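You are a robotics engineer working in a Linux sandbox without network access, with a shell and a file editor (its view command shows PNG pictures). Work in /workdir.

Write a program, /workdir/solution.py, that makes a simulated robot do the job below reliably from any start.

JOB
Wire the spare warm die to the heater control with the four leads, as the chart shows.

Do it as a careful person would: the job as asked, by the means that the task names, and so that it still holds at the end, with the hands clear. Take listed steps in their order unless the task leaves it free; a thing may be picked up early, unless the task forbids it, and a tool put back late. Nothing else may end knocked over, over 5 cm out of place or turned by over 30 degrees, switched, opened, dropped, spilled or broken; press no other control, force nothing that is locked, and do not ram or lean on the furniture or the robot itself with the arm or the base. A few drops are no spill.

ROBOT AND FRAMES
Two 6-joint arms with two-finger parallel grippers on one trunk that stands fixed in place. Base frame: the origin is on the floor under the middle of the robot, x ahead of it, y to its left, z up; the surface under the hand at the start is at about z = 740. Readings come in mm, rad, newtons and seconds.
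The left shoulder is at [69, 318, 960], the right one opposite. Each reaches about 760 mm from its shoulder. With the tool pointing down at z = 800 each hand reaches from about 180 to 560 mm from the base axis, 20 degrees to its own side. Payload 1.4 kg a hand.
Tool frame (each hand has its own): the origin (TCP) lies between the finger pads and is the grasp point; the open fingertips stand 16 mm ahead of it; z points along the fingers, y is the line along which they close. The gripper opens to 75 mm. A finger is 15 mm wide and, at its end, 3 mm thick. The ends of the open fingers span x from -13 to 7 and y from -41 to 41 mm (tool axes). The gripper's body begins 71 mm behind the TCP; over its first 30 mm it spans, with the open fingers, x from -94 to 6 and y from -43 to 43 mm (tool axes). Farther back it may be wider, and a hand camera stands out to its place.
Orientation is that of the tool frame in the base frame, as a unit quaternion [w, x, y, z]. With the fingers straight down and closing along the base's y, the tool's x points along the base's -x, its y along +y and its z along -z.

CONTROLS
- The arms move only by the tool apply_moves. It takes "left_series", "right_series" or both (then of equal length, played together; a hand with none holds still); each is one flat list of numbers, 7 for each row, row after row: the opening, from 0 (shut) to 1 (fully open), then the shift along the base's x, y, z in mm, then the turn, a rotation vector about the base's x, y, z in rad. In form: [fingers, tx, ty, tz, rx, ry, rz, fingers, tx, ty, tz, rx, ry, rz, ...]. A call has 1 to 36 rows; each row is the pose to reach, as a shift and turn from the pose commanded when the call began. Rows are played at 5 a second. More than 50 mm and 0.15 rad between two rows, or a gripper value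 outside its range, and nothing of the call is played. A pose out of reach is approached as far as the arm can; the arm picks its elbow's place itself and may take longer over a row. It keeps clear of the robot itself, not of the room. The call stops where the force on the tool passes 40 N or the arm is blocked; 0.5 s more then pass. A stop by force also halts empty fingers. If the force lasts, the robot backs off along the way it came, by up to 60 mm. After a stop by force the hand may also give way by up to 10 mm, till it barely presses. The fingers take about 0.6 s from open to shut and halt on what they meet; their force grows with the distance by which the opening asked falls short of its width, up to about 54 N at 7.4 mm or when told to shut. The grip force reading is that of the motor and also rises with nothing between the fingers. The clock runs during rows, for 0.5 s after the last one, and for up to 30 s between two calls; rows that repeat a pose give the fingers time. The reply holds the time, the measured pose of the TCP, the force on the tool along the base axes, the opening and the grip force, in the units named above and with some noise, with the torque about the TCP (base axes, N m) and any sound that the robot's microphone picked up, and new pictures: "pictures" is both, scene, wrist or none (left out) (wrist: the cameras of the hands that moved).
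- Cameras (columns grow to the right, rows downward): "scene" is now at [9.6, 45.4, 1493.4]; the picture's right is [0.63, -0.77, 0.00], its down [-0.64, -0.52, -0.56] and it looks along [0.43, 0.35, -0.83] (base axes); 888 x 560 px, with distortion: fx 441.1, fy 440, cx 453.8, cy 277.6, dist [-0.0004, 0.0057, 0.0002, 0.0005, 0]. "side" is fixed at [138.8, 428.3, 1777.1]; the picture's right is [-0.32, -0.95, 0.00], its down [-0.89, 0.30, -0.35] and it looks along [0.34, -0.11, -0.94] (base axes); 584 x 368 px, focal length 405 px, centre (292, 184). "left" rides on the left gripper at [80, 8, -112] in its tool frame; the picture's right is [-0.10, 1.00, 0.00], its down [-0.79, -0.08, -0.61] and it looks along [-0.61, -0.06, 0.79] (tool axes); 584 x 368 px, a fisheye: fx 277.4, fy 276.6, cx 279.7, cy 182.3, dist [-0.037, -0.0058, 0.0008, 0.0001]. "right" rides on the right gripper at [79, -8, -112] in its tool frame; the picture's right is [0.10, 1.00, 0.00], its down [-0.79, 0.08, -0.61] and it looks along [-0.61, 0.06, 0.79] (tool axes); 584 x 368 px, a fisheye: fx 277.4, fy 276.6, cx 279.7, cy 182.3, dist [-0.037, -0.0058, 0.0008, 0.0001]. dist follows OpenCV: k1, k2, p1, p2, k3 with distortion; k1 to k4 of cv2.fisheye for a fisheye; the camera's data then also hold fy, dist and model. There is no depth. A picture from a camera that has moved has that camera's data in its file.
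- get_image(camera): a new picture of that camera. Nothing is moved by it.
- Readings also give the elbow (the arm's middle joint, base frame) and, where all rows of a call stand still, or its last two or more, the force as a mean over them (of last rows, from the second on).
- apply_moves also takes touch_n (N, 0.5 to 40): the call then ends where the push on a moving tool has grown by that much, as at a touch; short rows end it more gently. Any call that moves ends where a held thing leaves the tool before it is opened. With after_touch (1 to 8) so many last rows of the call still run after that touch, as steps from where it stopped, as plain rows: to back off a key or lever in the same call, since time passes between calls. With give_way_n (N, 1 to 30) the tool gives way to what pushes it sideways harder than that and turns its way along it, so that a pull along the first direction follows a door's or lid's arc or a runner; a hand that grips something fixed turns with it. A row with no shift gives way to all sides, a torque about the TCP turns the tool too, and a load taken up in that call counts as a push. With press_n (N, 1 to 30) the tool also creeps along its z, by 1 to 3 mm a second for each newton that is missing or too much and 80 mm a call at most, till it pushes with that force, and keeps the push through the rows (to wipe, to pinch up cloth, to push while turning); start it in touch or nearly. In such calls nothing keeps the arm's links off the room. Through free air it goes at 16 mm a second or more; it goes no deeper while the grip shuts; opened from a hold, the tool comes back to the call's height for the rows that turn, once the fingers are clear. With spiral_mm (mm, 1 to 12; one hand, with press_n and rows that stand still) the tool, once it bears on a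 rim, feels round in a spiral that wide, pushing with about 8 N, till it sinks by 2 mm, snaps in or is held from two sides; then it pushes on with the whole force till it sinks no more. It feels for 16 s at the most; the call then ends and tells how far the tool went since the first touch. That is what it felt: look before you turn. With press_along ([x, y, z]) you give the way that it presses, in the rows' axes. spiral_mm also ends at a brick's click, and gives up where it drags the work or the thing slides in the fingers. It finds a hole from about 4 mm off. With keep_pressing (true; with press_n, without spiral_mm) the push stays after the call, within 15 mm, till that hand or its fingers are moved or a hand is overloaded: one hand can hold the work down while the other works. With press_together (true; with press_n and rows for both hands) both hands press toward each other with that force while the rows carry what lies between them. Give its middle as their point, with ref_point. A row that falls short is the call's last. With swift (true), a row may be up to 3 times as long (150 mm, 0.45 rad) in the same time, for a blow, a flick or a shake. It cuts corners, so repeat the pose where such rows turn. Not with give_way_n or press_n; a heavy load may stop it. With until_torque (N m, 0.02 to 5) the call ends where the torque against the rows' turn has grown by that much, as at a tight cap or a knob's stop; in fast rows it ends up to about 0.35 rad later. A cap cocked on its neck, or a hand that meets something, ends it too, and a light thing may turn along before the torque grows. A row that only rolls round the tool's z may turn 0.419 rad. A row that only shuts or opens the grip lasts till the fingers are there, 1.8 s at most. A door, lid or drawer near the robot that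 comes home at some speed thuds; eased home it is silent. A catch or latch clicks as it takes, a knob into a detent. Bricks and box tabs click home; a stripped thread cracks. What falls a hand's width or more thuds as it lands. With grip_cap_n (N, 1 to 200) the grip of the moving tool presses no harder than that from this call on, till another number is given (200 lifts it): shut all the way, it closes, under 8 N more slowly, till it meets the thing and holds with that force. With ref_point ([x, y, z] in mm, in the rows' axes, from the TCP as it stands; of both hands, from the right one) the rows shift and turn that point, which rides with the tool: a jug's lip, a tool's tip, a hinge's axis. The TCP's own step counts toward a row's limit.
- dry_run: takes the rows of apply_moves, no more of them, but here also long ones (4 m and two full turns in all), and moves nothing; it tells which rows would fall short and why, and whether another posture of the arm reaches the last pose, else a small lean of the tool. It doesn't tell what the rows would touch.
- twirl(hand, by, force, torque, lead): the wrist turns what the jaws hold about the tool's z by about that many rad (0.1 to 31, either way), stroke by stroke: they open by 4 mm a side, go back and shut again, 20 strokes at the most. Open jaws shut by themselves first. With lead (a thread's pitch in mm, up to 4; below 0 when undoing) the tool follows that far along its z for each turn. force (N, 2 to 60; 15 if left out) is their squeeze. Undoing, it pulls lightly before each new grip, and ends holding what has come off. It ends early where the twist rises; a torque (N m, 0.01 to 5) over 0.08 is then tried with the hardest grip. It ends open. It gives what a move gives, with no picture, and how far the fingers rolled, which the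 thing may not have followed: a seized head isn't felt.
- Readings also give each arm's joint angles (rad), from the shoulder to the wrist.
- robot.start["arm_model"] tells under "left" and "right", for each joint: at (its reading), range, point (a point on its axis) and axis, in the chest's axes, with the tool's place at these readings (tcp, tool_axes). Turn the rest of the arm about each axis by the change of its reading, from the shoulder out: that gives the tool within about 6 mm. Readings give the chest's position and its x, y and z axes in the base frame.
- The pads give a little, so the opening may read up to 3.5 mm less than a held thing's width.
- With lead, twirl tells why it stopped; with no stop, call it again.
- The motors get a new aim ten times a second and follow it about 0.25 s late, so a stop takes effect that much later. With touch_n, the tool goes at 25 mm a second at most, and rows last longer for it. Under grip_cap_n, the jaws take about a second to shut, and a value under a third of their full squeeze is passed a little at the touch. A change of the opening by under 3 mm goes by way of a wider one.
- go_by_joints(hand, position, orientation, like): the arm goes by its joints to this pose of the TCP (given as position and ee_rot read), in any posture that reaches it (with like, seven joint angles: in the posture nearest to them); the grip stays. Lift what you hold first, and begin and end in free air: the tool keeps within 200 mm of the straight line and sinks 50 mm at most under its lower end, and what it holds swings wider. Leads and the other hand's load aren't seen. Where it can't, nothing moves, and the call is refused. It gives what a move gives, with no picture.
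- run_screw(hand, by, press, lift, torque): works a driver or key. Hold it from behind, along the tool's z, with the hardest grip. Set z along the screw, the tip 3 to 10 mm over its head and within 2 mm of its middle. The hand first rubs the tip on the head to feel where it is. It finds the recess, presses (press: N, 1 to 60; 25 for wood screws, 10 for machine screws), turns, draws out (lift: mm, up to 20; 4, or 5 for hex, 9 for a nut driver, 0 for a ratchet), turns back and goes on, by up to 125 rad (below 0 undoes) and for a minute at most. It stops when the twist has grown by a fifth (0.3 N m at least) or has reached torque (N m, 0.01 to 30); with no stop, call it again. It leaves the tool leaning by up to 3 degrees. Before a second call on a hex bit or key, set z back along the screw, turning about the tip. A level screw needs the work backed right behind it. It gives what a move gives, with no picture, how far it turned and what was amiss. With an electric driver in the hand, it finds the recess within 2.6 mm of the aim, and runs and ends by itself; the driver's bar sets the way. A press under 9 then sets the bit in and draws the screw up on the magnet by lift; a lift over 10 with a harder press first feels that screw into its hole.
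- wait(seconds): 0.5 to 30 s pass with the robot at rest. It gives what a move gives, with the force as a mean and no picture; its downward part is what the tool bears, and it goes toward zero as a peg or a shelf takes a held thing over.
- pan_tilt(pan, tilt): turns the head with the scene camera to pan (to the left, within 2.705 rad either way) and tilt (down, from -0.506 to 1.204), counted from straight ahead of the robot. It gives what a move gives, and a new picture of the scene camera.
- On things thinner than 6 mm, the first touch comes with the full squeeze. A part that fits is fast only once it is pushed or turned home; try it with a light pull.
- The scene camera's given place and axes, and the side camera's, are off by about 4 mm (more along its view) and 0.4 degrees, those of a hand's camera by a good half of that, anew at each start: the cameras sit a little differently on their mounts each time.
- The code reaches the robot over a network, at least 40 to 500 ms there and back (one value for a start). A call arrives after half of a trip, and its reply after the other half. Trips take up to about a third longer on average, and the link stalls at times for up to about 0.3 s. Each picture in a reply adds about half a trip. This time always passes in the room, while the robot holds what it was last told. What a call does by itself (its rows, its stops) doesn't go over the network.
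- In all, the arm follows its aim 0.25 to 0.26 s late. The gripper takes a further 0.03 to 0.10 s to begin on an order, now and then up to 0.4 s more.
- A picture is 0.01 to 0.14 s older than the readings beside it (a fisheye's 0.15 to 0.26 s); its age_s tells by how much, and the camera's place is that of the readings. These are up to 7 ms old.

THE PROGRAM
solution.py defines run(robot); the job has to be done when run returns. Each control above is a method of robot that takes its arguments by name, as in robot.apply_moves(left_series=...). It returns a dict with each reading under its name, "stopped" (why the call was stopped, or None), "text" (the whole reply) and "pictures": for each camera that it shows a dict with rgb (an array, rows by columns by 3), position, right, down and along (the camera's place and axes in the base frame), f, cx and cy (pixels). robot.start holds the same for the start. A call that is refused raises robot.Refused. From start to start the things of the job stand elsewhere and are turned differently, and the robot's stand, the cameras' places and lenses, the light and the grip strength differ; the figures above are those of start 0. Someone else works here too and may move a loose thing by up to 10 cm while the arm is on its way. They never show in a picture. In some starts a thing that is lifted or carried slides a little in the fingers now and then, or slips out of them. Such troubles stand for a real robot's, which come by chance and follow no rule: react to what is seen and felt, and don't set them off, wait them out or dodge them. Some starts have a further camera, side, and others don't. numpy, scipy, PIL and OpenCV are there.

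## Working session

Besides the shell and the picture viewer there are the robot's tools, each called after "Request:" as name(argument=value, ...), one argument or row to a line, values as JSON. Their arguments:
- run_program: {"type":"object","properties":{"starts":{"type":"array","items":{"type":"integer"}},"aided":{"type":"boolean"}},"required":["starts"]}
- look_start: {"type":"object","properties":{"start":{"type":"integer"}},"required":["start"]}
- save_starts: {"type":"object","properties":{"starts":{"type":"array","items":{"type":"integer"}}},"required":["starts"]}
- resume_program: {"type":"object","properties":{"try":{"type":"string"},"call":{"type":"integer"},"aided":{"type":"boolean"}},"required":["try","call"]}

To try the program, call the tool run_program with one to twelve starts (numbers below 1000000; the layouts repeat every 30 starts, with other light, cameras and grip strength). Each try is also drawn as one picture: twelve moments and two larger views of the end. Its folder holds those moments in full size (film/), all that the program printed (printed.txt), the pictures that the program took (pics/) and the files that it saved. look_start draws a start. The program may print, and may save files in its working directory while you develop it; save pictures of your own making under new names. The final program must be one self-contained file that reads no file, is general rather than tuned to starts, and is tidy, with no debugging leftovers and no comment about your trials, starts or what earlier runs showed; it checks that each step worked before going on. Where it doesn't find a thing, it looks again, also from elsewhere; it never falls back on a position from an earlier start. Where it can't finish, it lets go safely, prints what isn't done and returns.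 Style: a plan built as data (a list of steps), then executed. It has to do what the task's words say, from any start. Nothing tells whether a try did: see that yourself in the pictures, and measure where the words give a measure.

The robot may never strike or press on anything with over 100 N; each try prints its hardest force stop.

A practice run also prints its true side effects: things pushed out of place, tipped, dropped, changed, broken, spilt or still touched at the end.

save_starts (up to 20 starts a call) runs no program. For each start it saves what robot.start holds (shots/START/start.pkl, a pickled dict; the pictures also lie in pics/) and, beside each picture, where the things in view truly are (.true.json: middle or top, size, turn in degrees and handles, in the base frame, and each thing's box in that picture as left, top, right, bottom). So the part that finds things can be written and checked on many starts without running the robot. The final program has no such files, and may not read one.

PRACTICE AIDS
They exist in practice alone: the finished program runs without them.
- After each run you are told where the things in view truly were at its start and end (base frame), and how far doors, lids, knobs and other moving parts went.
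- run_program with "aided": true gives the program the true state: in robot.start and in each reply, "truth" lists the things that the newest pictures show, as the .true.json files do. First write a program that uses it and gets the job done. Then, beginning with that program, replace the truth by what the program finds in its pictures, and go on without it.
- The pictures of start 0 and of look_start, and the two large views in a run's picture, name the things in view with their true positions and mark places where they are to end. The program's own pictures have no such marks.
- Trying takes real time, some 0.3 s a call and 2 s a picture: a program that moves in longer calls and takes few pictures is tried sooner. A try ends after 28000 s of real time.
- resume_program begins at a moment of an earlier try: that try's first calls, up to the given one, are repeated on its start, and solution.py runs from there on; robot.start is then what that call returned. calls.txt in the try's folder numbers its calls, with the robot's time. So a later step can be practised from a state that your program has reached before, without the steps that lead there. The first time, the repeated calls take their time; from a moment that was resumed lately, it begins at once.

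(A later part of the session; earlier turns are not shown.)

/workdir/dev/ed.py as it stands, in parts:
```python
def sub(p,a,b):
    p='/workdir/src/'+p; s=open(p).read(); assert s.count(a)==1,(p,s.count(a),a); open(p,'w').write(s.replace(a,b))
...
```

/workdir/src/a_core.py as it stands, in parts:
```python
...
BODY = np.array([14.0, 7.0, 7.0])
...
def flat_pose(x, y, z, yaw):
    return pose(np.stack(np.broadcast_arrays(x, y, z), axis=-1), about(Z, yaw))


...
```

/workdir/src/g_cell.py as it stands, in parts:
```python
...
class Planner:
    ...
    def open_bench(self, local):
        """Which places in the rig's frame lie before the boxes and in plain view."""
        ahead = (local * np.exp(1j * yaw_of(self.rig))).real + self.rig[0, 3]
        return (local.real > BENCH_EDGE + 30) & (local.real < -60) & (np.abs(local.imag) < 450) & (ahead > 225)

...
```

View /workdir/tmp/a.png

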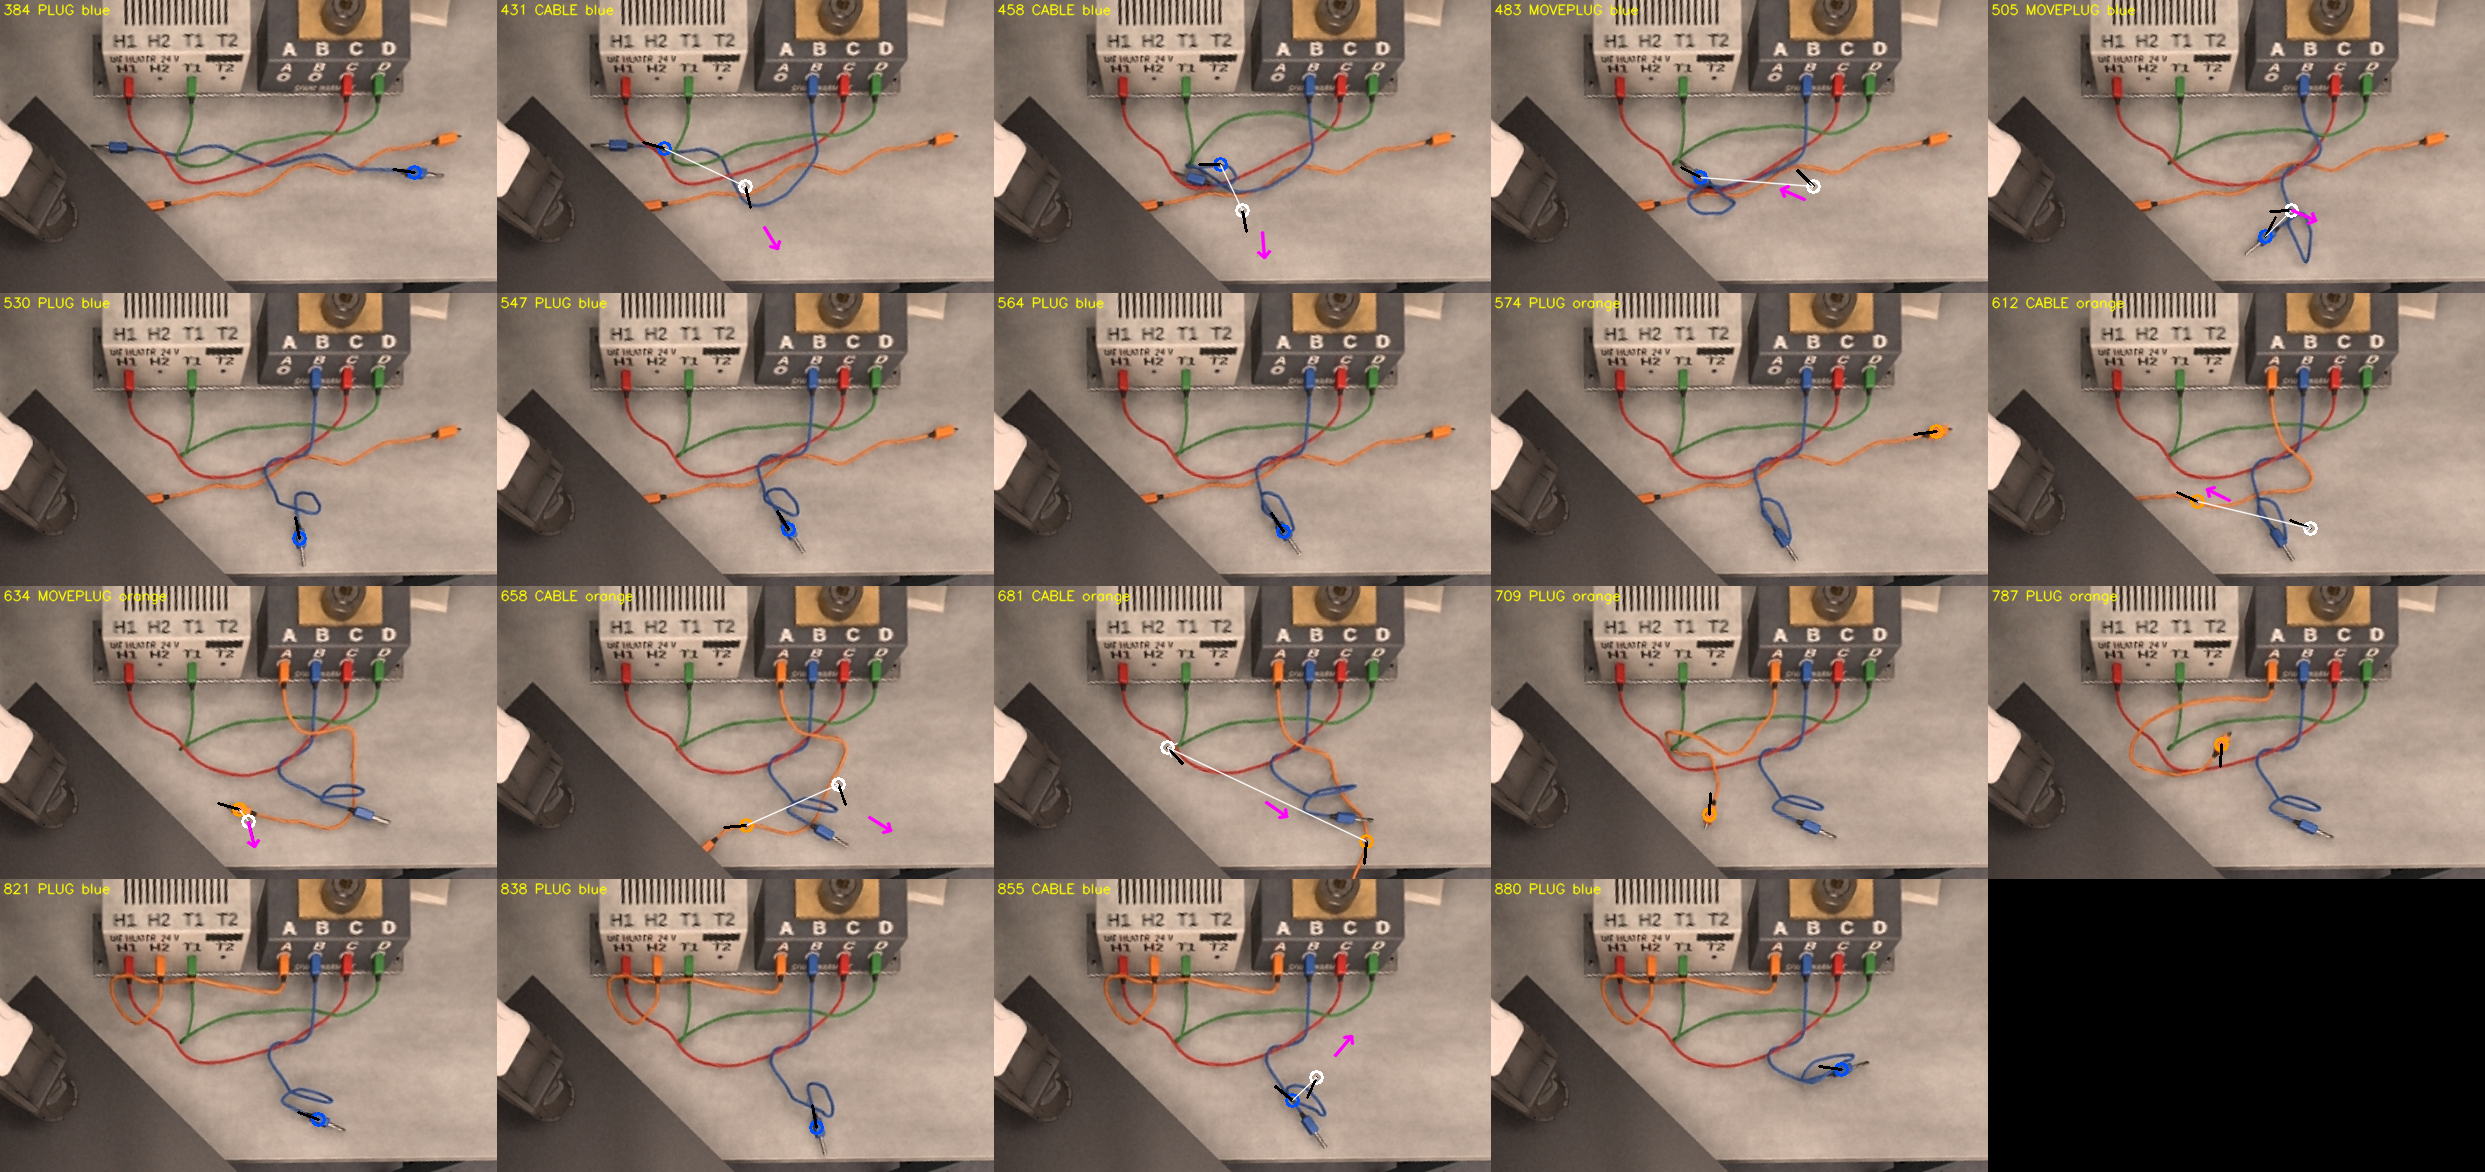

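```bash
cd /workdir; grep -n "def work_left" -A45 src/g_cell.py; grep -n "def flat_pose" -A14 src/*.py; diff -r tmp/src_v8 src | head -200
```

```text
267:    def work_left(self):
268-        """For each pose of a plug on the bench, over three full turns, about how many moves it needs before it can be plugged in."""
269-        x, y, yaw = np.meshgrid(*self.FIELD, indexing="ij")
270-        open_bench, plugs = self.open_bench(x + 1j * y), self.rig @ flat_pose(x, y, BODY[2], yaw)
271-        moving = [grip for backward in (False, True) for grip in moving_grips(None, plugs[open_bench], True, backward) if grip.effort < 0.3]
272-        direct, movable = np.full((2, *x.shape), np.inf)
273-        direct[open_bench] = np.min([self.strain(grip) for grip in plugging_grips(None, plugs[open_bench], HOLDS[0])], axis=0)
274-        movable[open_bench] = np.min([self.strain(grip) for grip in moving], axis=0)
275-        headings = np.dstack([yaw + 2 * np.pi * count for count in (-1, 0, 1)])
276-        direct = np.where(np.abs(headings - np.tile(self.wrist_heading(plugs), 3)) < np.pi, np.tile(direct, 3), np.inf)
277-        work = np.minimum(0.6 * direct, 1.2 + 0.4 * np.tile(movable, 3))
278-        way = ndimage.distance_transform_edt(work > 0.5, sampling=(20, 32, 15))
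279-        return np.minimum(work, 2) + 0.4 * (headings / np.pi) ** 2 + way / 200
280-
281-    @functools.cached_property
282-    def outlooks(self):
283-        """The same where the plug's pose is foreseen well, and where only roughly."""
284-        return [ndimage.gaussian_filter(self.work_left, spread, mode="nearest") for spread in ((0.6, 0.4, 1), (1.4, 0.9, 3))]
285-
286-    def outlook(self, colour, path, places, yaws, doubt):
287-        """What speaks against the plug at the end of path coming to these poses; with a doubt of 1 or more they are only roughly foreseen."""
288-        (xs, ys, turns), local = self.FIELD, self.local(places)
289-        headings = self.cable_heading(colour, heading_of(path)) + yaws - heading_of(path)
290-        cells = [(local.real - xs[0]) / 20, (local.imag - ys[0]) / 32, len(turns) * (1.5 + headings / (2 * np.pi))]
291-        sure, rough = (ndimage.map_coordinates(field, cells, order=1, mode="nearest") for field in self.outlooks)
292-        others = np.concatenate([lead.outline for name, lead in self.leads.items() if name != colour] + [[np.inf]])
293-        crowded = np.mean([ramp(np.abs((places + ahead * np.exp(1j * yaws))[:, None] - others).min(axis=1), 42, 14) for ahead in (-5, 20)], axis=0)
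294-        vague = np.minimum(doubt, 1)
295-        return (1 - vague) * sure + vague * rough + 0.25 * doubt + (1.2 - 0.3 * vague) * crowded
296-
297-    def anchors(self, colour):
298-        return [anchor_at(self.rig, socket) for socket in self.wiring[colour] if socket in self.seated]
299-
300-    def destinations(self, colour, slack, turns):
301-        """Places in front of the boxes to which a point of a lead can be taken, slack being its way to a seated end; each with each turn."""
302-        places = spot(carry(self.rig, [(x, y, 0) for x in range(-250, -60, 20) for y in range(-420, 421, 30) if self.open_bench(np.array(x + 1j * y))]))
303-        for anchor in self.anchors(colour):
304-            places = places[np.abs(places - anchor) < slack]
305-        return (axis.ravel() for axis in np.meshgrid(places, turns))
306-
307-    def plug_rest(self, grip, held_at):
308-        """A grip that lays a held plug down where it is easy to take again."""
309-        places, turns = self.destinations(grip.colour, CABLE_LENGTH - 80, np.arange(-90, 91, 15) * DEG)
310-        yaws, path = yaw_of(held_at) + turns, spot(carry(held_at, [0 * X, X]))
311-        origin, *_ = *self.anchors(grip.colour), spot(carry(self.rig, -150 * X))
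312-        best = np.argmin(self.outlook(grip.colour, path, *foresee(path, places, turns, origin)) + np.abs(places - path[0]) / 500 + np.abs(turns) / 4
src/a_core.py:63:def flat_pose(x, y, z, yaw):
src/a_core.py-64-    return pose(np.stack(np.broadcast_arrays(x, y, z), axis=-1), about(Z, yaw))
src/a_core.py-65-
src/a_core.py-66-
src/a_core.py-67-def small_pose(step):
src/a_core.py-68-    return pose(step[:3], turn(step[3:6]))
src/a_core.py-69-
src/a_core.py-70-
src/a_core.py-71-def carry(frame, points):
src/a_core.py-72-    origin = frame[..., :3, 3] if np.ndim(points) == 1 else frame[..., None, :3, 3]
src/a_core.py-73-    return np.asarray(points, float) @ frame[..., :3, :3].swapaxes(-1, -2) + origin
src/a_core.py-74-
src/a_core.py-75-
src/a_core.py-76-def shifted(frame, shift):
src/a_core.py-77-    return pose(frame[..., :3, 3] + shift, frame[..., :3, :3])
diff -r tmp/src_v8/a_core.py src/a_core.py
97a98,101
> def heading_of(path):
>     return np.angle(path[-1] - path[-2])
> 
> 
diff -r tmp/src_v8/g_cell.py src/g_cell.py
89c89
<     return points[-1], np.angle(points[-1] - points[-2])
---
>     return points[-1], heading_of(path) + wrap(heading_of(points) - heading_of(path))
94c94
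<     return places + (path[-1] - path[0]) * np.exp(1j * turns), np.angle(path[-1] - path[-2]) + turns
---
>     return places + (path[-1] - path[0]) * np.exp(1j * turns), heading_of(path) + turns
107c107
<     wound = wrap(np.angle(path[-1] - path[-2]) - line)
---
>     wound = wrap(heading_of(path) - line)
118c118
<     FIELD = np.arange(-400, 301, 20.0), np.arange(-640, 641, 32.0), np.arange(0, 360, 15) * DEG  # plug poses in the rig's frame
---
>     FIELD = np.arange(-400, 301, 20.0), np.arange(-640, 641, 32.0), np.arange(-180, 180, 15) * DEG  # plug poses in the rig's frame
134a135,144
>     def cable_heading(self, colour, yaw):
>         """A loose plug's heading in the rig's frame, counted the way round that leaves no twist in the cable once the plug is in."""
>         middle = sum(-80 * DEG * np.sign(SOCKETS[socket]) for socket in self.seated.intersection(self.wiring[colour]))
>         return middle + wrap(yaw - yaw_of(self.rig) - middle)
> 
>     def wrist_heading(self, plug):
>         """The same, counted the way round that the wrist turns it."""
>         azimuth = np.angle(spot(plug[..., :3, 3] - self.arm.shoulder))
>         return wrap(azimuth - yaw_of(self.rig)) + wrap(yaw_of(plug) - azimuth)
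> 
237c247
<         The lead's other loose end must not lie beyond limit, toward the boxes.
---
>         The lead's other loose end must not lie beyond limit, toward the boxes. A twist in the cable is put up with only after long trying.
242c252,253
<             if any(self.local(end).real > limit for end in ends[:own] + ends[own + 1:]):
---
>             twists = abs(self.cable_heading(colour, yaw_of(plug)) - self.wrist_heading(plug)) > np.pi
>             if any(self.local(end).real > limit for end in ends[:own] + ends[own + 1:]) or twists and len(self.aimed[colour]) + self.daring < 8:
247c258
<                 cost = self.strain(grip)[0] + self.hindrance(grip, True)
---
>                 cost = self.strain(grip)[0] + self.hindrance(grip, True) + twists / 2
257c268
<         """For each pose of a plug on the bench, about how many moves it needs before it can be plugged in."""
---
>         """For each pose of a plug on the bench, over three full turns, about how many moves it needs before it can be plugged in."""
259,265c270,279
<         open_bench = self.open_bench(x + 1j * y)
<         plugs, work = self.rig @ flat_pose(x[open_bench], y[open_bench], BODY[2], yaw[open_bench]), np.full(x.shape, np.inf)
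<         direct = [self.strain(grip) for grip in plugging_grips(None, plugs, HOLDS[0])]
<         movable = [self.strain(grip) for backward in (False, True) for grip in moving_grips(None, plugs, True, backward) if grip.effort < 0.3]
<         work[open_bench] = np.minimum(0.6 * np.min(direct, axis=0), 1.2 + 0.4 * np.min(movable, axis=0))
<         way = ndimage.distance_transform_edt(np.tile(work > 0.5, 3), sampling=(20, 32, 15))
<         return np.tile(np.minimum(work, 2) + 0.4 * (wrap(yaw) / np.pi) ** 2, 3) + way / 200
---
>         open_bench, plugs = self.open_bench(x + 1j * y), self.rig @ flat_pose(x, y, BODY[2], yaw)
>         moving = [grip for backward in (False, True) for grip in moving_grips(None, plugs[open_bench], True, backward) if grip.effort < 0.3]
>         direct, movable = np.full((2, *x.shape), np.inf)
>         direct[open_bench] = np.min([self.strain(grip) for grip in plugging_grips(None, plugs[open_bench], HOLDS[0])], axis=0)
>         movable[open_bench] = np.min([self.strain(grip) for grip in moving], axis=0)
>         headings = np.dstack([yaw + 2 * np.pi * count for count in (-1, 0, 1)])
>         direct = np.where(np.abs(headings - np.tile(self.wrist_heading(plugs), 3)) < np.pi, np.tile(direct, 3), np.inf)
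>         work = np.minimum(0.6 * direct, 1.2 + 0.4 * np.tile(movable, 3))
>         way = ndimage.distance_transform_edt(work > 0.5, sampling=(20, 32, 15))
>         return np.minimum(work, 2) + 0.4 * (headings / np.pi) ** 2 + way / 200
272,273c286,287
<     def outlook(self, colour, places, yaws, doubt=0.0):
<         """What speaks against a plug coming to lie at these poses; with a doubt of 1 or more they are only roughly foreseen."""
---
>     def outlook(self, colour, path, places, yaws, doubt):
>         """What speaks against the plug at the end of path coming to these poses; with a doubt of 1 or more they are only roughly foreseen."""
275c289,290
<         cells = [(local.real - xs[0]) / 20, (local.imag - ys[0]) / 32, len(turns) * (1 + (yaws - yaw_of(self.rig)) / (2 * np.pi) % 1)]
---
>         headings = self.cable_heading(colour, heading_of(path)) + yaws - heading_of(path)
>         cells = [(local.real - xs[0]) / 20, (local.imag - ys[0]) / 32, len(turns) * (1.5 + headings / (2 * np.pi))]
297c312
<         best = np.argmin(self.outlook(grip.colour, *foresee(path, places, turns, origin)) + np.abs(places - path[0]) / 500 + np.abs(turns) / 4
---
>         best = np.argmin(self.outlook(grip.colour, path, *foresee(path, places, turns, origin)) + np.abs(places - path[0]) / 500 + np.abs(turns) / 4
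371,372c386,387
<             stays = ramp(np.abs(ends - path[-1] + 30 * (np.exp(1j * headings) - np.exp(1j * np.angle(path[-1] - path[-2])))), stride, 15)
<             costs += 2 * np.maximum(self.outlook(grip.colour, ends, headings, doubt), 1.5 * stays)
---
>             stays = ramp(np.abs(ends - path[-1] + 30 * (np.exp(1j * headings) - np.exp(1j * heading_of(path)))), stride, 15)
>             costs += 2 * np.maximum(self.outlook(grip.colour, path, ends, headings, doubt), 1.5 * stays)
diff -r tmp/src_v8/h_skills.py src/h_skills.py
404,405c404,405
<         for socket in set(self.wiring[colour]).intersection(self.crossed) - self.filled(colour):
<             in_the_way = doubtful & {socket} or self.filled(self.crossed[socket])  # a plug that pinches the cable, or the cable's own plugs
---
>         for socket in set(self.wiring[colour]).intersection(self.crossed) - self.caught:  # first the plug that pinches a cable, then that cable's
>             in_the_way = doubtful & {socket} or socket in self.cleared and self.caught.intersection(self.wiring[self.crossed[socket]])
```

```bash
cd /workdir; PYTHONPATH=dev python3 - <<'E'
from ed import *
sub("g_cell.py","""        open_bench, plugs = self.open_bench(x + 1j * y), self.rig @ flat_pose(x, y, BODY[2], yaw)
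""","""        open_bench = self.open_bench(x + 1j * y)
        plugs = (self.rig @ flat_pose(x.ravel(), y.ravel(), BODY[2], yaw.ravel())).reshape(*x.shape, 4, 4)
""")
E
dev/mk.sh; rm -f tmp/a.png; time python3 dev/replan.py 043_start196 352:r 378:r 043_start225 431:b 458:b 612:o 634:o 043_start234 644:o 043_start195 86:g 368:r 635:o 043_start204 385:o 041_start166 142:b 2>&1 | tail -40; ls -la tmp/a.png
```

```text
built
-rw-r--r-- 1 agent agent 2471839 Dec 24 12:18 tmp/a.png
real	1m16.841s
user	1m11.080s
sys	0m4.872s
```

```bash
cd /workdir; cat src/g_cell.py
```

```text
# ---------------------------------------------------------------- planning

ROBOT_BOXES = [((-200, -415, 700), (152, 415, 868)), ((15, 255, 850), (105, 345, 1080)), ((15, -345, 850), (105, -255, 1080))]
# The hand's pitch, and how far a plug's middle lies ahead of the TCP, so that the hand stays above the boxes while the plug goes home.
HOLDS = [(37 * DEG, 11.0), (32 * DEG, 15.0)]
PLUG_OPENING, CABLE_OPENING, WIDE_OPENING = 25.0, 15.0, 45.0
PLUG_WIDTHS, DIAGONAL_WIDTH, CABLE_WIDTHS = (11.5, 15.5), 19.5, (1.0, 3.8)  # what the shut fingers may read
OVER_CABLES = 6.0  # with the fingertips that high, a plug can be taken from between cables
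STIFF_LENGTH = 85.0  # so much of a lead follows the fingers like a rod
CLEAR_OF_FRONTS = -35.0  # a loose end that lies nearer gets dragged along the boxes, where no finger reaches it
NO_LOAD = np.zeros((0, 3))


def held_pose(hold):
    """A plug that is held in this way, in the tool's frame."""
    return inverse(tool_pose((-hold[1], 0, 12), 0, hold[0]))


class Approach:
    """A way into a socket: the hold, the roll about the pin, and how far before the front the pin's tip is aimed.

    Where the robot's body is near, the plug comes in swung aside about its tip, and straightens as it enters.
    """

    def __init__(self, colour, socket, hold, roll, spare, swing):
        self.colour, self.socket, self.hold, self.roll, self.swing = colour, socket, hold, roll, swing
        self.pin, self.standoff, self.tip = PIN[colour], PIN[colour] + spare, X * (BODY[0] + PIN[colour])

    def plug(self, rig, gap):
        """The plug's pose while its body stands this far from the front."""
        swung = about(Z, self.swing * ramp(gap, self.pin - 8, self.pin))
        return socket_pose(rig, self.socket, gap) @ pose(self.tip, swung) @ pose(-self.tip, about(X, self.roll))


def lying(place, yaw, radius):
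    return flat_pose(place.real, place.imag, BENCH + radius, yaw)


class Grip:
    """A way to take a plug, or the cable, from the bench.

    The hand leans along the target's x, or against it, and is rolled about that line. It may stand askew: the fingers square a plug up.
    The fingertips come down to the bench, or stay above it by rise.
    """

    def __init__(self, colour, target, on_plug=True, hold=HOLDS[0], roll=0.0, skew=0.0, backward=False, rise=0.0):
        self.colour, self.target, self.on_plug, self.hold, self.roll, self.backward = colour, target, on_plug, hold, roll, backward
        self.rise, self.on_edge = rise, False  # a twisted cable may stand its plug on edge
        self.heading, self.hoist = None, 0.0  # in laying down: which way the plug is meant to point; the lift that gets it over the bench's edge
        self.opening, self.radius = (PLUG_OPENING + 22 * abs(skew), BODY[2]) if on_plug else (CABLE_OPENING, CABLE_RADIUS)
        self.skin = hand_points(round(self.opening))
        self.effort = 1.2 * abs(roll) + (0.35 + 6 * roll ** 2) * (not on_plug) + 0.4 * abs(skew) + 1.2 * skew ** 2 + rise / 20
        self.yaw = skew + np.pi * backward
        tool, up = tool_pose(-hold[1] * X, 0, hold[0], roll), about(X, roll) @ Z
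        lowest = carry(tool, self.skin[:4])[:, 2].min()
        self.offset = flat_pose(0, 0, rise, self.yaw) @ shifted(tool, -up * (self.radius + lowest) / up[2])

    def tool(self, lift=0.0):
        """The hand's pose with the fingertips this far above the bench."""
        return shifted(self.target @ self.offset, Z * lift)

    def moved(self, place, yaw):
        """The same hold, upright, with the target at another place on the bench."""
        return Grip(self.colour, lying(place, yaw, self.radius), self.on_plug, self.hold, backward=self.backward, rise=self.rise)


def plugging_grips(colour, target, hold):
    """The grips from which a plug can go straight into a socket."""
    return [Grip(colour, target, True, hold, roll * DEG, skew * DEG) for roll in (0, -13, 13) for skew in (0, -12, 12, -24, 24, -35, 35)]


def moving_grips(colour, target, on_plug, backward, rise=0.0):
    """The grips by which a plug or the cable can be laid elsewhere."""
    rolls, skews = ((0, -10, 10, -23, 23), (0, -25, 25)) if on_plug else ((0, -8, 8, -15, 15, -23, 23), (0,))
    return [Grip(colour, target, on_plug, (pitch * DEG, (0.27 if on_plug else 0.2) * pitch), roll * DEG, skew * DEG, backward, rise)
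            for pitch in (15, 0, 35) for roll in rolls for skew in skews if abs(roll) < 20 or pitch < 20 and not rise]


def drag(path, places):
    """Where the far end of a long piece of lead gets to, and its heading, when the near end is pulled to places."""
    run = np.r_[0, np.cumsum(np.abs(np.diff(path)))]
    nodes = np.interp(np.linspace(0, run[-1], int(run[-1] / 50) + 2), run, path)
    points = np.tile(nodes[:, None], len(places))
    for share in np.linspace(0, 1, 13)[1:]:
        points[0] = nodes[0] + share * (places - nodes[0])
        for k, link in enumerate(np.abs(np.diff(nodes))):
            way = points[k + 1] - points[k]
            points[k + 1] = points[k] + way * link / np.maximum(np.abs(way), link)
    return points[-1], heading_of(path) + wrap(heading_of(points) - heading_of(path))


def swing(path, places, turns):
    """The same for a stiff piece that is also turned."""
    return places + (path[-1] - path[0]) * np.exp(1j * turns), heading_of(path) + turns


def foresee(path, places, turns, origin):
    """The same for any piece once it is let go, with the doubt of it; the lead's other end lies at origin.

    A stiff piece springs back if it is turned farther against the line from origin than the slack cable bends by itself,
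    or if it is turned straight while the cable is wound.
    """
    if length_of(path) > STIFF_LENGTH:
        ends, headings = drag(path, places)
        return ends, headings, ramp(np.abs(ends - path[-1]), 0, 25)
    (ends, headings), line = swing(path, places, turns), np.angle(path[-1] - origin)
    wound = wrap(heading_of(path) - line)
    bend = wound + turns - wrap(np.angle(ends - origin) - line)
    free = np.interp(np.abs(ends - origin) / CABLE_LENGTH, (0.2, 0.6, 0.8, 1), (113, 75, 52, 20)) * DEG
    least = ramp(np.array([wound, -wound]), 65 * DEG, 110 * DEG)[:, None] * (2 * free - 40 * DEG) - free
    back = 0.55 * (np.clip(bend, least[0], -least[1]) - bend)
    return ends + 70 * np.exp(1j * headings) * (np.exp(1j * back) - 1), headings + back, length_of(path) / 200 + 2 * np.abs(back)


class Planner:
    """What is known of the bench, and the choice of grips and routes."""

    FIELD = np.arange(-400, 301, 20.0), np.arange(-640, 641, 32.0), np.arange(-180, 180, 15) * DEG  # plug poses in the rig's frame

    def __init__(self, arm, rig, wiring):
        self.arm, self.rig, self.wiring = arm, rig, wiring
        self.leads, self.approaches, self.seated = {}, {}, set()
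        self.tried = []  # where leads were gripped
        self.aimed = {colour: [] for colour in wiring}  # which way a plug was meant to point, for each move since the last success
        self.daring = np.inf  # how much hindrance is put up with

    def local(self, places):
        return (places - spot(self.rig[:3, 3])) * np.exp(-1j * yaw_of(self.rig))

    def open_bench(self, local):
        """Which places in the rig's frame lie before the boxes and in plain view."""
        ahead = (local * np.exp(1j * yaw_of(self.rig))).real + self.rig[0, 3]
        return (local.real > BENCH_EDGE + 30) & (local.real < -60) & (np.abs(local.imag) < 450) & (ahead > 225)

    def cable_heading(self, colour, yaw):
        """A loose plug's heading in the rig's frame, counted the way round that leaves no twist in the cable once the plug is in."""
        middle = sum(-80 * DEG * np.sign(SOCKETS[socket]) for socket in self.seated.intersection(self.wiring[colour]))
        return middle + wrap(yaw - yaw_of(self.rig) - middle)

    def wrist_heading(self, plug):
        """The same, counted the way round that the wrist turns it."""
        azimuth = np.angle(spot(plug[..., :3, 3] - self.arm.shoulder))
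        return wrap(azimuth - yaw_of(self.rig)) + wrap(yaw_of(plug) - azimuth)

    def rig_clearance(self, tool, points):
        """The least distance of points of the tool from the rig, its plugs and the chart."""
        return box_distance(carry(inverse(self.rig) @ tool, points), RIG_BOXES + [CHART_BOX] + plug_boxes(self.seated)).min(axis=-1)

    def body_clearance(self, tool, points):
        """The same for the robot's body."""
        return box_distance(carry(self.arm.order(tool), points), ROBOT_BOXES).min(axis=-1)

    def clearance(self, tool, points):
        return np.minimum(self.rig_clearance(tool, points), self.body_clearance(tool, points) - 3)

    def room(self, tool):
        return joint_room(self.arm.read_joints(tool))

    # ------------------------------------------------------------ routes

    def danger(self, route, points, margin):
        """By how much a route falls short of the room that the hand and the joints should have."""
        lacks = np.maximum([14 - self.rig_clearance(route, points), margin - self.body_clearance(route, points), 300 * (0.04 - self.room(route))], 0)
        return (lacks.max(axis=1) + lacks.mean(axis=1)).sum()

    def raised(self, tool, level, points, margin):
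        """The best pose at a level above the tool's, and the cost of the way there."""
        rise = Z * max(0, level - tool[2, 3])
        ways = [shifted(tool, np.linspace(0, rise + aside, 5)) for aside in (0, -35 * self.rig[:3, 0], 40 * X)]
        costs = [self.danger(way, points, margin) / 2 + 2 * (way is not ways[0]) for way in ways]
        return ways[np.argmin(costs)][-1], min(costs)

    def route(self, goal, points, height, margin):
        """A way from the hand's pose up, across and down to goal: low, direct, and clear of the rig and the robot's body."""
        arm, best = self.arm, (np.inf, None)
        for lift in (0, 30, 70, 120, 180):
            (first, up), (last, down) = (self.raised(end, BENCH + height + lift, points, margin) for end in (arm.tool, goal))
            swept = arm.sweep(first, last)
            straight = pose(np.linspace(first[:3, 3], last[:3, 3], len(swept)), swept[:, :3, :3])
            for bulge, route in itertools.product((0, 0.15, -0.15, 0.35, -0.35), (straight, swept)):
                cost = up + down + lift / 15 + 25 * abs(bulge)
                if cost < best[0]:
                    route = shifted(route, (route[:, :3, 3] - arm.shoulder) * np.outer(np.sin(np.linspace(0, np.pi, len(route))), (bulge, bulge, 0)))
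                    cost += self.danger(route, points, margin) + max(0, BENCH + height - 20 - route[:, 2, 3].min())
                    best = min(best, (cost, route), key=lambda option: option[0])
        debug("route risk", round(best[0], 1)) if best[0] > 12 else 0  #D
        return np.r_[best[1], [goal]]

    def looking_poses(self, count):
        """Easy poses, as unlike each other as may be, from which the hand's camera sees the sockets."""
        stands = np.array(list(itertools.product((-120, -80, -170), (-60, 20, -140, 100, -220), (120, 80), (0, 35, -35, 70, -70), (35, 15), (0, 20, -20))))
        tools = tool_pose(stands[:, :3], *stands[:, 3:].T * DEG)
        rays = np.array([(0, y, SOCKET_HEIGHT) for y in SOCKETS.values()]) - carry(tools, [CAMERA_PLACE])
        ranges = np.linalg.norm(rays, axis=-1)
        seen = (rays @ tools[:, :3, :3] @ CAMERA_AXIS > 0.75 * ranges) & (rays[..., 0] > 0.55 * ranges) & (ranges < 330)
        tools = self.rig @ tools[seen.sum(axis=1) >= 3]
        tools = tools[(self.room(tools) > 0.15) & (self.clearance(tools, hand_points(20)) > 30)]
        joints, chosen = self.arm.joints(tools) * (1.5, 1.5, 1.5, 1, 1, 0.5), [0]
        while len(chosen) < min(count, len(tools)):
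            chosen.append(np.linalg.norm(joints[:, None] - joints[chosen], axis=2).min(axis=1).argmax())
        return tools[chosen[:1] + sorted(chosen[1:], key=lambda index: joints[index, 0] - 3 * joints[index, 5])]

    def best_approach(self, colour, socket):
        """The way of holding a plug that leaves the hand most room, from before the socket to home."""
        best = np.inf, None
        for hold, roll, spare, swing in itertools.product(HOLDS, np.arange(-30, 31, 5) * DEG, (12, 8), np.array([0, 3, 6]) * DEG):
            cost = abs(roll) + 0.4 * (hold != HOLDS[0]) + (12 - spare) / 20 + 6 * swing
            if cost < best[0]:
                approach = Approach(colour, socket, hold, roll, spare, swing)
                tools = np.array([approach.plug(self.rig, gap) for gap in (approach.standoff, approach.pin, 1)]) @ inverse(held_pose(hold))
                cost += (max(0, 0.3 - self.room(tools).min()) * 6 + max(0, 10 - self.body_clearance(tools, hand_points(14)).min()) / 6
                         + max(0, 3 - self.rig_clearance(tools[-1], hand_points(14, 12))) / 2)
                best = min(best, (cost, approach), key=lambda option: option[0])
        debug("approach", socket, round(best[0], 2), best[1].hold[1], round(best[1].roll / DEG), best[1].standoff, round(best[1].swing / DEG))  #D
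        return best[1]

    # ------------------------------------------------------------ grips

    def strain(self, grip):
        """What speaks against a grip at each of its targets: zero where it is easy, infinite where it cannot be done."""
        tools = grip.tool().reshape(-1, 4, 4)
        room, free = self.room(tools), np.zeros(len(tools))
        within = room > 0.08
        if within.any():
            room[within] = np.minimum(room[within], self.room(shifted(tools[within], 45 * Z)))
            free[within] = self.clearance(tools[within], grip.skin)
        return np.where((room > 0.08) & (free > 8), grip.effort + ramp(room, 0.25, 0.08) / 2 + ramp(free, 20, 8), np.inf)

    def hindrance(self, grip, with_pin=False):
        """What speaks against a grip because other cable lies where the fingers come down, or on the pin; and earlier tries there."""
        place, least = spot(grip.target[:3, 3]), 50.0
        for colour, lead in self.leads.items():
            near = (lead.outline - place) * np.exp(-1j * yaw_of(grip.target))
            foreign = (colour != grip.colour) | (np.abs(near.imag) > 7 + 0.5 * np.abs(near.real))
            zones = [(near * np.exp(-1j * grip.yaw), 13, np.where(2 * lead.radii < grip.rise, 3, grip.opening / 2 + 3))]
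            zones += [(near - BODY[0] - PIN[grip.colour] / 2, PIN[grip.colour] / 2 + 3, 3)] * with_pin
            for places, length, width in zones:
                gaps = np.maximum(np.abs(places.real) - length, np.abs(places.imag) - width) - lead.radii
                least = gaps[foreign].min(initial=least)
        tries = sum(colour == grip.colour and on_plug == grip.on_plug and abs(before - place) < 15 for colour, on_plug, before in self.tried)
        hindrance = np.interp(least, (-8, -2, 0, 6), (5, 2.5, 0.8, 0)) + 1.2 * tries
        return hindrance if hindrance < self.daring else np.inf

    def plug_move(self, colour, limit):
        """The best grip from which a loose plug can go straight into a socket, and that socket; None if there is none.

        The lead's other loose end must not lie beyond limit, toward the boxes. A twist in the cable is put up with only after long trying.
        """
        lead, best = self.leads[colour], (2.2, None)
        ends = [paths[0][-1] for paths in self.loose_ends(colour) if paths]
        for own, plug in enumerate(lead.plugs):
            twists = abs(self.cable_heading(colour, yaw_of(plug)) - self.wrist_heading(plug)) > np.pi
            if any(self.local(end).real > limit for end in ends[:own] + ends[own + 1:]) or twists and len(self.aimed[colour]) + self.daring < 8:
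                continue
            to_left = (self.local(spot(plug[:3, 3])) - self.local(lead.outline.mean())).imag
            socket = max(set(self.wiring[colour]) - self.seated, key=lambda name: SOCKETS[name] * to_left)
            for grip in plugging_grips(colour, plug, self.approaches[socket].hold):
                cost = self.strain(grip)[0] + self.hindrance(grip, True) + twists / 2
                if cost < best[0]:
                    best = cost, (grip, socket)
                    grip.info = round(cost, 2), round(self.hindrance(grip, True), 2)  #D
        return best[1]

    # ------------------------------------------------------------ laying a lead elsewhere

    def work_left(self):
        """For each pose of a plug on the bench, over three full turns, about how many moves it needs before it can be plugged in."""
        x, y, yaw = np.meshgrid(*self.FIELD, indexing="ij")
        open_bench = self.open_bench(x + 1j * y)
        plugs = (self.rig @ flat_pose(x.ravel(), y.ravel(), BODY[2], yaw.ravel())).reshape(*x.shape, 4, 4)
        moving = [grip for backward in (False, True) for grip in moving_grips(None, plugs[open_bench], True, backward) if grip.effort < 0.3]
        direct, movable = np.full((2, *x.shape), np.inf)
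        direct[open_bench] = np.min([self.strain(grip) for grip in plugging_grips(None, plugs[open_bench], HOLDS[0])], axis=0)
        movable[open_bench] = np.min([self.strain(grip) for grip in moving], axis=0)
        headings = np.dstack([yaw + 2 * np.pi * count for count in (-1, 0, 1)])
        direct = np.where(np.abs(headings - np.tile(self.wrist_heading(plugs), 3)) < np.pi, np.tile(direct, 3), np.inf)
        work = np.minimum(0.6 * direct, 1.2 + 0.4 * np.tile(movable, 3))
        way = ndimage.distance_transform_edt(work > 0.5, sampling=(20, 32, 15))
        return np.minimum(work, 2) + 0.4 * (headings / np.pi) ** 2 + way / 200

    def outlooks(self):
        """The same where the plug's pose is foreseen well, and where only roughly."""
        return [ndimage.gaussian_filter(self.work_left, spread, mode="nearest") for spread in ((0.6, 0.4, 1), (1.4, 0.9, 3))]

    def outlook(self, colour, path, places, yaws, doubt):
        """What speaks against the plug at the end of path coming to these poses; with a doubt of 1 or more they are only roughly foreseen."""
        (xs, ys, turns), local = self.FIELD, self.local(places)
        headings = self.cable_heading(colour, heading_of(path)) + yaws - heading_of(path)
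        cells = [(local.real - xs[0]) / 20, (local.imag - ys[0]) / 32, len(turns) * (1.5 + headings / (2 * np.pi))]
        sure, rough = (ndimage.map_coordinates(field, cells, order=1, mode="nearest") for field in self.outlooks)
        others = np.concatenate([lead.outline for name, lead in self.leads.items() if name != colour] + [[np.inf]])
        crowded = np.mean([ramp(np.abs((places + ahead * np.exp(1j * yaws))[:, None] - others).min(axis=1), 42, 14) for ahead in (-5, 20)], axis=0)
        vague = np.minimum(doubt, 1)
        return (1 - vague) * sure + vague * rough + 0.25 * doubt + (1.2 - 0.3 * vague) * crowded

    def anchors(self, colour):
        return [anchor_at(self.rig, socket) for socket in self.wiring[colour] if socket in self.seated]

    def destinations(self, colour, slack, turns):
        """Places in front of the boxes to which a point of a lead can be taken, slack being its way to a seated end; each with each turn."""
        places = spot(carry(self.rig, [(x, y, 0) for x in range(-250, -60, 20) for y in range(-420, 421, 30) if self.open_bench(np.array(x + 1j * y))]))
        for anchor in self.anchors(colour):
            places = places[np.abs(places - anchor) < slack]
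        return (axis.ravel() for axis in np.meshgrid(places, turns))

    def plug_rest(self, grip, held_at):
        """A grip that lays a held plug down where it is easy to take again."""
        places, turns = self.destinations(grip.colour, CABLE_LENGTH - 80, np.arange(-90, 91, 15) * DEG)
        yaws, path = yaw_of(held_at) + turns, spot(carry(held_at, [0 * X, X]))
        origin, *_ = *self.anchors(grip.colour), spot(carry(self.rig, -150 * X))
        best = np.argmin(self.outlook(grip.colour, path, *foresee(path, places, turns, origin)) + np.abs(places - path[0]) / 500 + np.abs(turns) / 4
                         + self.strain(grip.moved(places, yaws)))
        return grip.moved(places[best], yaws[best])

    def loose_ends(self, colour):
        """For each loose end, the path to its plug from each point of the cable. The place of an unseen plug is guessed."""
        lead, ends = self.leads[colour], []
        boots = [spot(carry(plug, -X * (BODY[0] + BOOT))) for plug in lead.plugs]
        for plug, boot in zip(lead.plugs, boots):
            ends.append([np.r_[path, spot(plug[:3, 3])] for path in lead.trace(boot)])
        known = boots + self.anchors(colour)
        while len(known) < 2 and len(lead.spots) > 1:
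            origin = known[0] if known else max(lead.trace(lead.spots[0]), key=length_of)[0]
            longest = max(lead.trace(origin), key=lambda path: length_of(path) * (np.abs(np.diff(path[:-1])).max(initial=0) < 90))
            way = longest[0] - longest[min(3, len(longest) - 1)]
            missing = np.clip(CABLE_LENGTH - length_of(longest), 0, CABLE_LENGTH if boots or self.anchors(colour) else 60)
            beyond = longest[0] + (missing + BOOT + BODY[0]) * np.exp(1j * np.angle(way))
            ends.append([np.r_[path, beyond] for path in lead.trace(longest[0] + 0.1 * way)])
            known.append(longest[0])
        return ends

    def holds(self, colour):
        """The grips by which a lead may be moved, the best first: each with its cost and its paths to the loose ends."""
        lead, ends, found = self.leads[colour], self.loose_ends(colour), []
        if not len(lead.spots) or not ends:
            return found
        on_cable = [(lying(place, along, CABLE_RADIUS), paths)
                    for place, along, height, paths in zip(lead.spots, lead.cable[:, 2], lead.heights, zip(*ends))
                    if height < 14 and all(length_of(path[:-1]) > (14 if end < len(lead.plugs) else 35) for end, path in enumerate(paths))]
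        on_plugs = []
        for own, plug in enumerate(lead.plugs):
            place, nearest = spot(plug[:3, 3]), np.argmin([length_of(path) for path in ends[own]])
            on_plugs.append((plug, [spot(carry(plug, [0 * X, X])) if end == own else np.r_[place, paths[nearest]] for end, paths in enumerate(ends)]))
        kinds = (False, on_cable, 0), (True, on_plugs, 0), (True, on_plugs, OVER_CABLES)
        for (on_plug, targets, rise), backward in itertools.product(kinds, (False, True)):
            if targets:
                styles = moving_grips(colour, np.array([target for target, _ in targets]), on_plug, backward, rise)
                costs = np.array([self.strain(grip) + abs(grip.hold[0] - 15 * DEG) / 3 for grip in styles])
                for (target, paths), cost, style in zip(targets, costs.min(axis=0), costs.argmin(axis=0)):
                    grip = copy.copy(styles[style])
                    grip.target, path = target, min(paths, key=length_of)
                    doubt = length_of(path) / 400 + np.abs(np.diff(path[:-1])).max(initial=9) / 100
                    found.append((cost + self.hindrance(grip) + doubt, grip, paths))
        return sorted((item for item in found if item[0] < np.inf), key=lambda item: item[0])

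    def best_move(self, grip, paths):
        """Where to take a gripped lead so that its plugs come to lie well: the cost, and the grip there."""
        start, nearest, anchors = spot(grip.target[:3, 3]), min(map(length_of, paths)), self.anchors(grip.colour)
        turns = np.arange(-120, 121, 15) * DEG if nearest < STIFF_LENGTH else np.arange(-45, 46, 15) * DEG
        slack = max([CABLE_LENGTH + BOOT + BODY[0] - nearest - 45] + [abs(start - anchor) for anchor in anchors])
        places, turns = self.destinations(grip.colour, slack, turns)
        if not len(places):
            return np.inf, None
        there = grip.moved(places, yaw_of(grip.target) + turns)
        change = self.arm.read_joints(there.tool()) - self.arm.read_joints(grip.tool())
        line = self.local(np.linspace(start, places, 20))
        costs = (self.strain(there) / 2 + np.abs(places - start) / 400 + np.abs(turns) / 5
                 + 3 * ((line.real > 0) & (np.abs(line.imag) < 255))[2:].any(axis=0))
        tether = self.leads[grip.colour].spots
        tether = tether[np.abs(tether[:, None] - np.concatenate(paths)).min(axis=1) > 15]
        for colour, lead in self.leads.items():
            crossings = tether[np.abs(tether[:, None] - lead.spots).min(axis=1, initial=99) < 12]
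            if len(self.anchors(colour)) == 2 and len(crossings):
                span = sum(np.abs(places - anchor) for anchor in self.anchors(colour)) - np.abs(crossings - start).min()
                costs += 3 * ramp(span, CABLE_LENGTH - 30, CABLE_LENGTH + 40)
        costs[np.abs(change[:, 0] - change[:, 5] - turns) > np.pi / 2] = np.inf
        places, turns, costs = (values[costs < np.inf] for values in (places, turns, costs))
        if not len(places):
            return np.inf, None
        idle, stride = 1, 45 + 20 * min(len(self.aimed[grip.colour]), 4)
        expected = []  #D
        for path in sorted(paths, key=length_of, reverse=True):
            origin, *_ = *anchors, *(other[-1] for other in paths if other is not path), start
            ends, headings, doubt = foresee(path, places, turns, origin)
            stays = ramp(np.abs(ends - path[-1] + 30 * (np.exp(1j * headings) - np.exp(1j * heading_of(path)))), stride, 15)
            costs += 2 * np.maximum(self.outlook(grip.colour, path, ends, headings, doubt), 1.5 * stays)
            costs += 2 * ramp(self.local(ends).real, CLEAR_OF_FRONTS - 20, CLEAR_OF_FRONTS + 10)
            idle = np.minimum(idle, stays)
            if length_of(path) > STIFF_LENGTH:
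                costs += 1.5 * np.maximum(((places - start) * np.exp(-1j * np.angle(path[-1] - start))).real, 0) / length_of(path)
            if length_of(path) < 220:
                costs += 2 * ramp(self.local(swing(path, places, turns)[0]).real, BENCH_EDGE + 45, BENCH_EDGE)
            expected.append((length_of(path), ends, headings))  #D
        costs += 2 * idle + sum(0.5 * ramp(np.cos(headings - heading), 0, 0.7) for heading in self.aimed[grip.colour][-4:])
        best = costs.argmin()
        there = grip.moved(places[best], yaw_of(grip.target) + turns[best])
        there.heading = headings[best]
        if min(self.local(path[-1]).real for path in paths) < BENCH_EDGE - 20:
            there.hoist = SOCKET_HEIGHT + np.sqrt(min([140 ** 2] + [slack ** 2 - abs(places[best] - anchor) ** 2 for anchor in anchors]))
        there.expected = [(ends[best], headings[best]) for _, ends, headings in sorted(expected, key=lambda item: item[0])]  #D
        return costs[best], there

    def relay(self, colour):
        """The grips, before and after, that best bring the loose ends of a lead to hand; None if there are none."""
        best, taken = (np.inf, None), []
        for cost, grip, paths in self.holds(colour):
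            place, yaw = spot(grip.target[:3, 3]), yaw_of(grip.target) + grip.yaw
            if len(taken) < 20 and all(abs(place - other) > 25 or abs(wrap(yaw - heading)) > 2 for other, heading in taken):
                taken.append((place, yaw))
                more, there = self.best_move(grip, paths)
                if cost + more < best[0]:
                    best = cost + more, (grip, there)
                    grip.info = round(cost, 2), round(more, 2), [round(length_of(path)) for path in paths]  #D
        return best[1]

    def next_move(self, colour):
        """A grip on a plug and its socket, or some grip and where to take it; None if nothing can be done."""
        impatience = 20 * max(0, sum(item[0] == colour for item in self.tried) - 4)
        return self.plug_move(colour, CLEAR_OF_FRONTS + impatience) or self.relay(colour) or self.plug_move(colour, np.inf)
```

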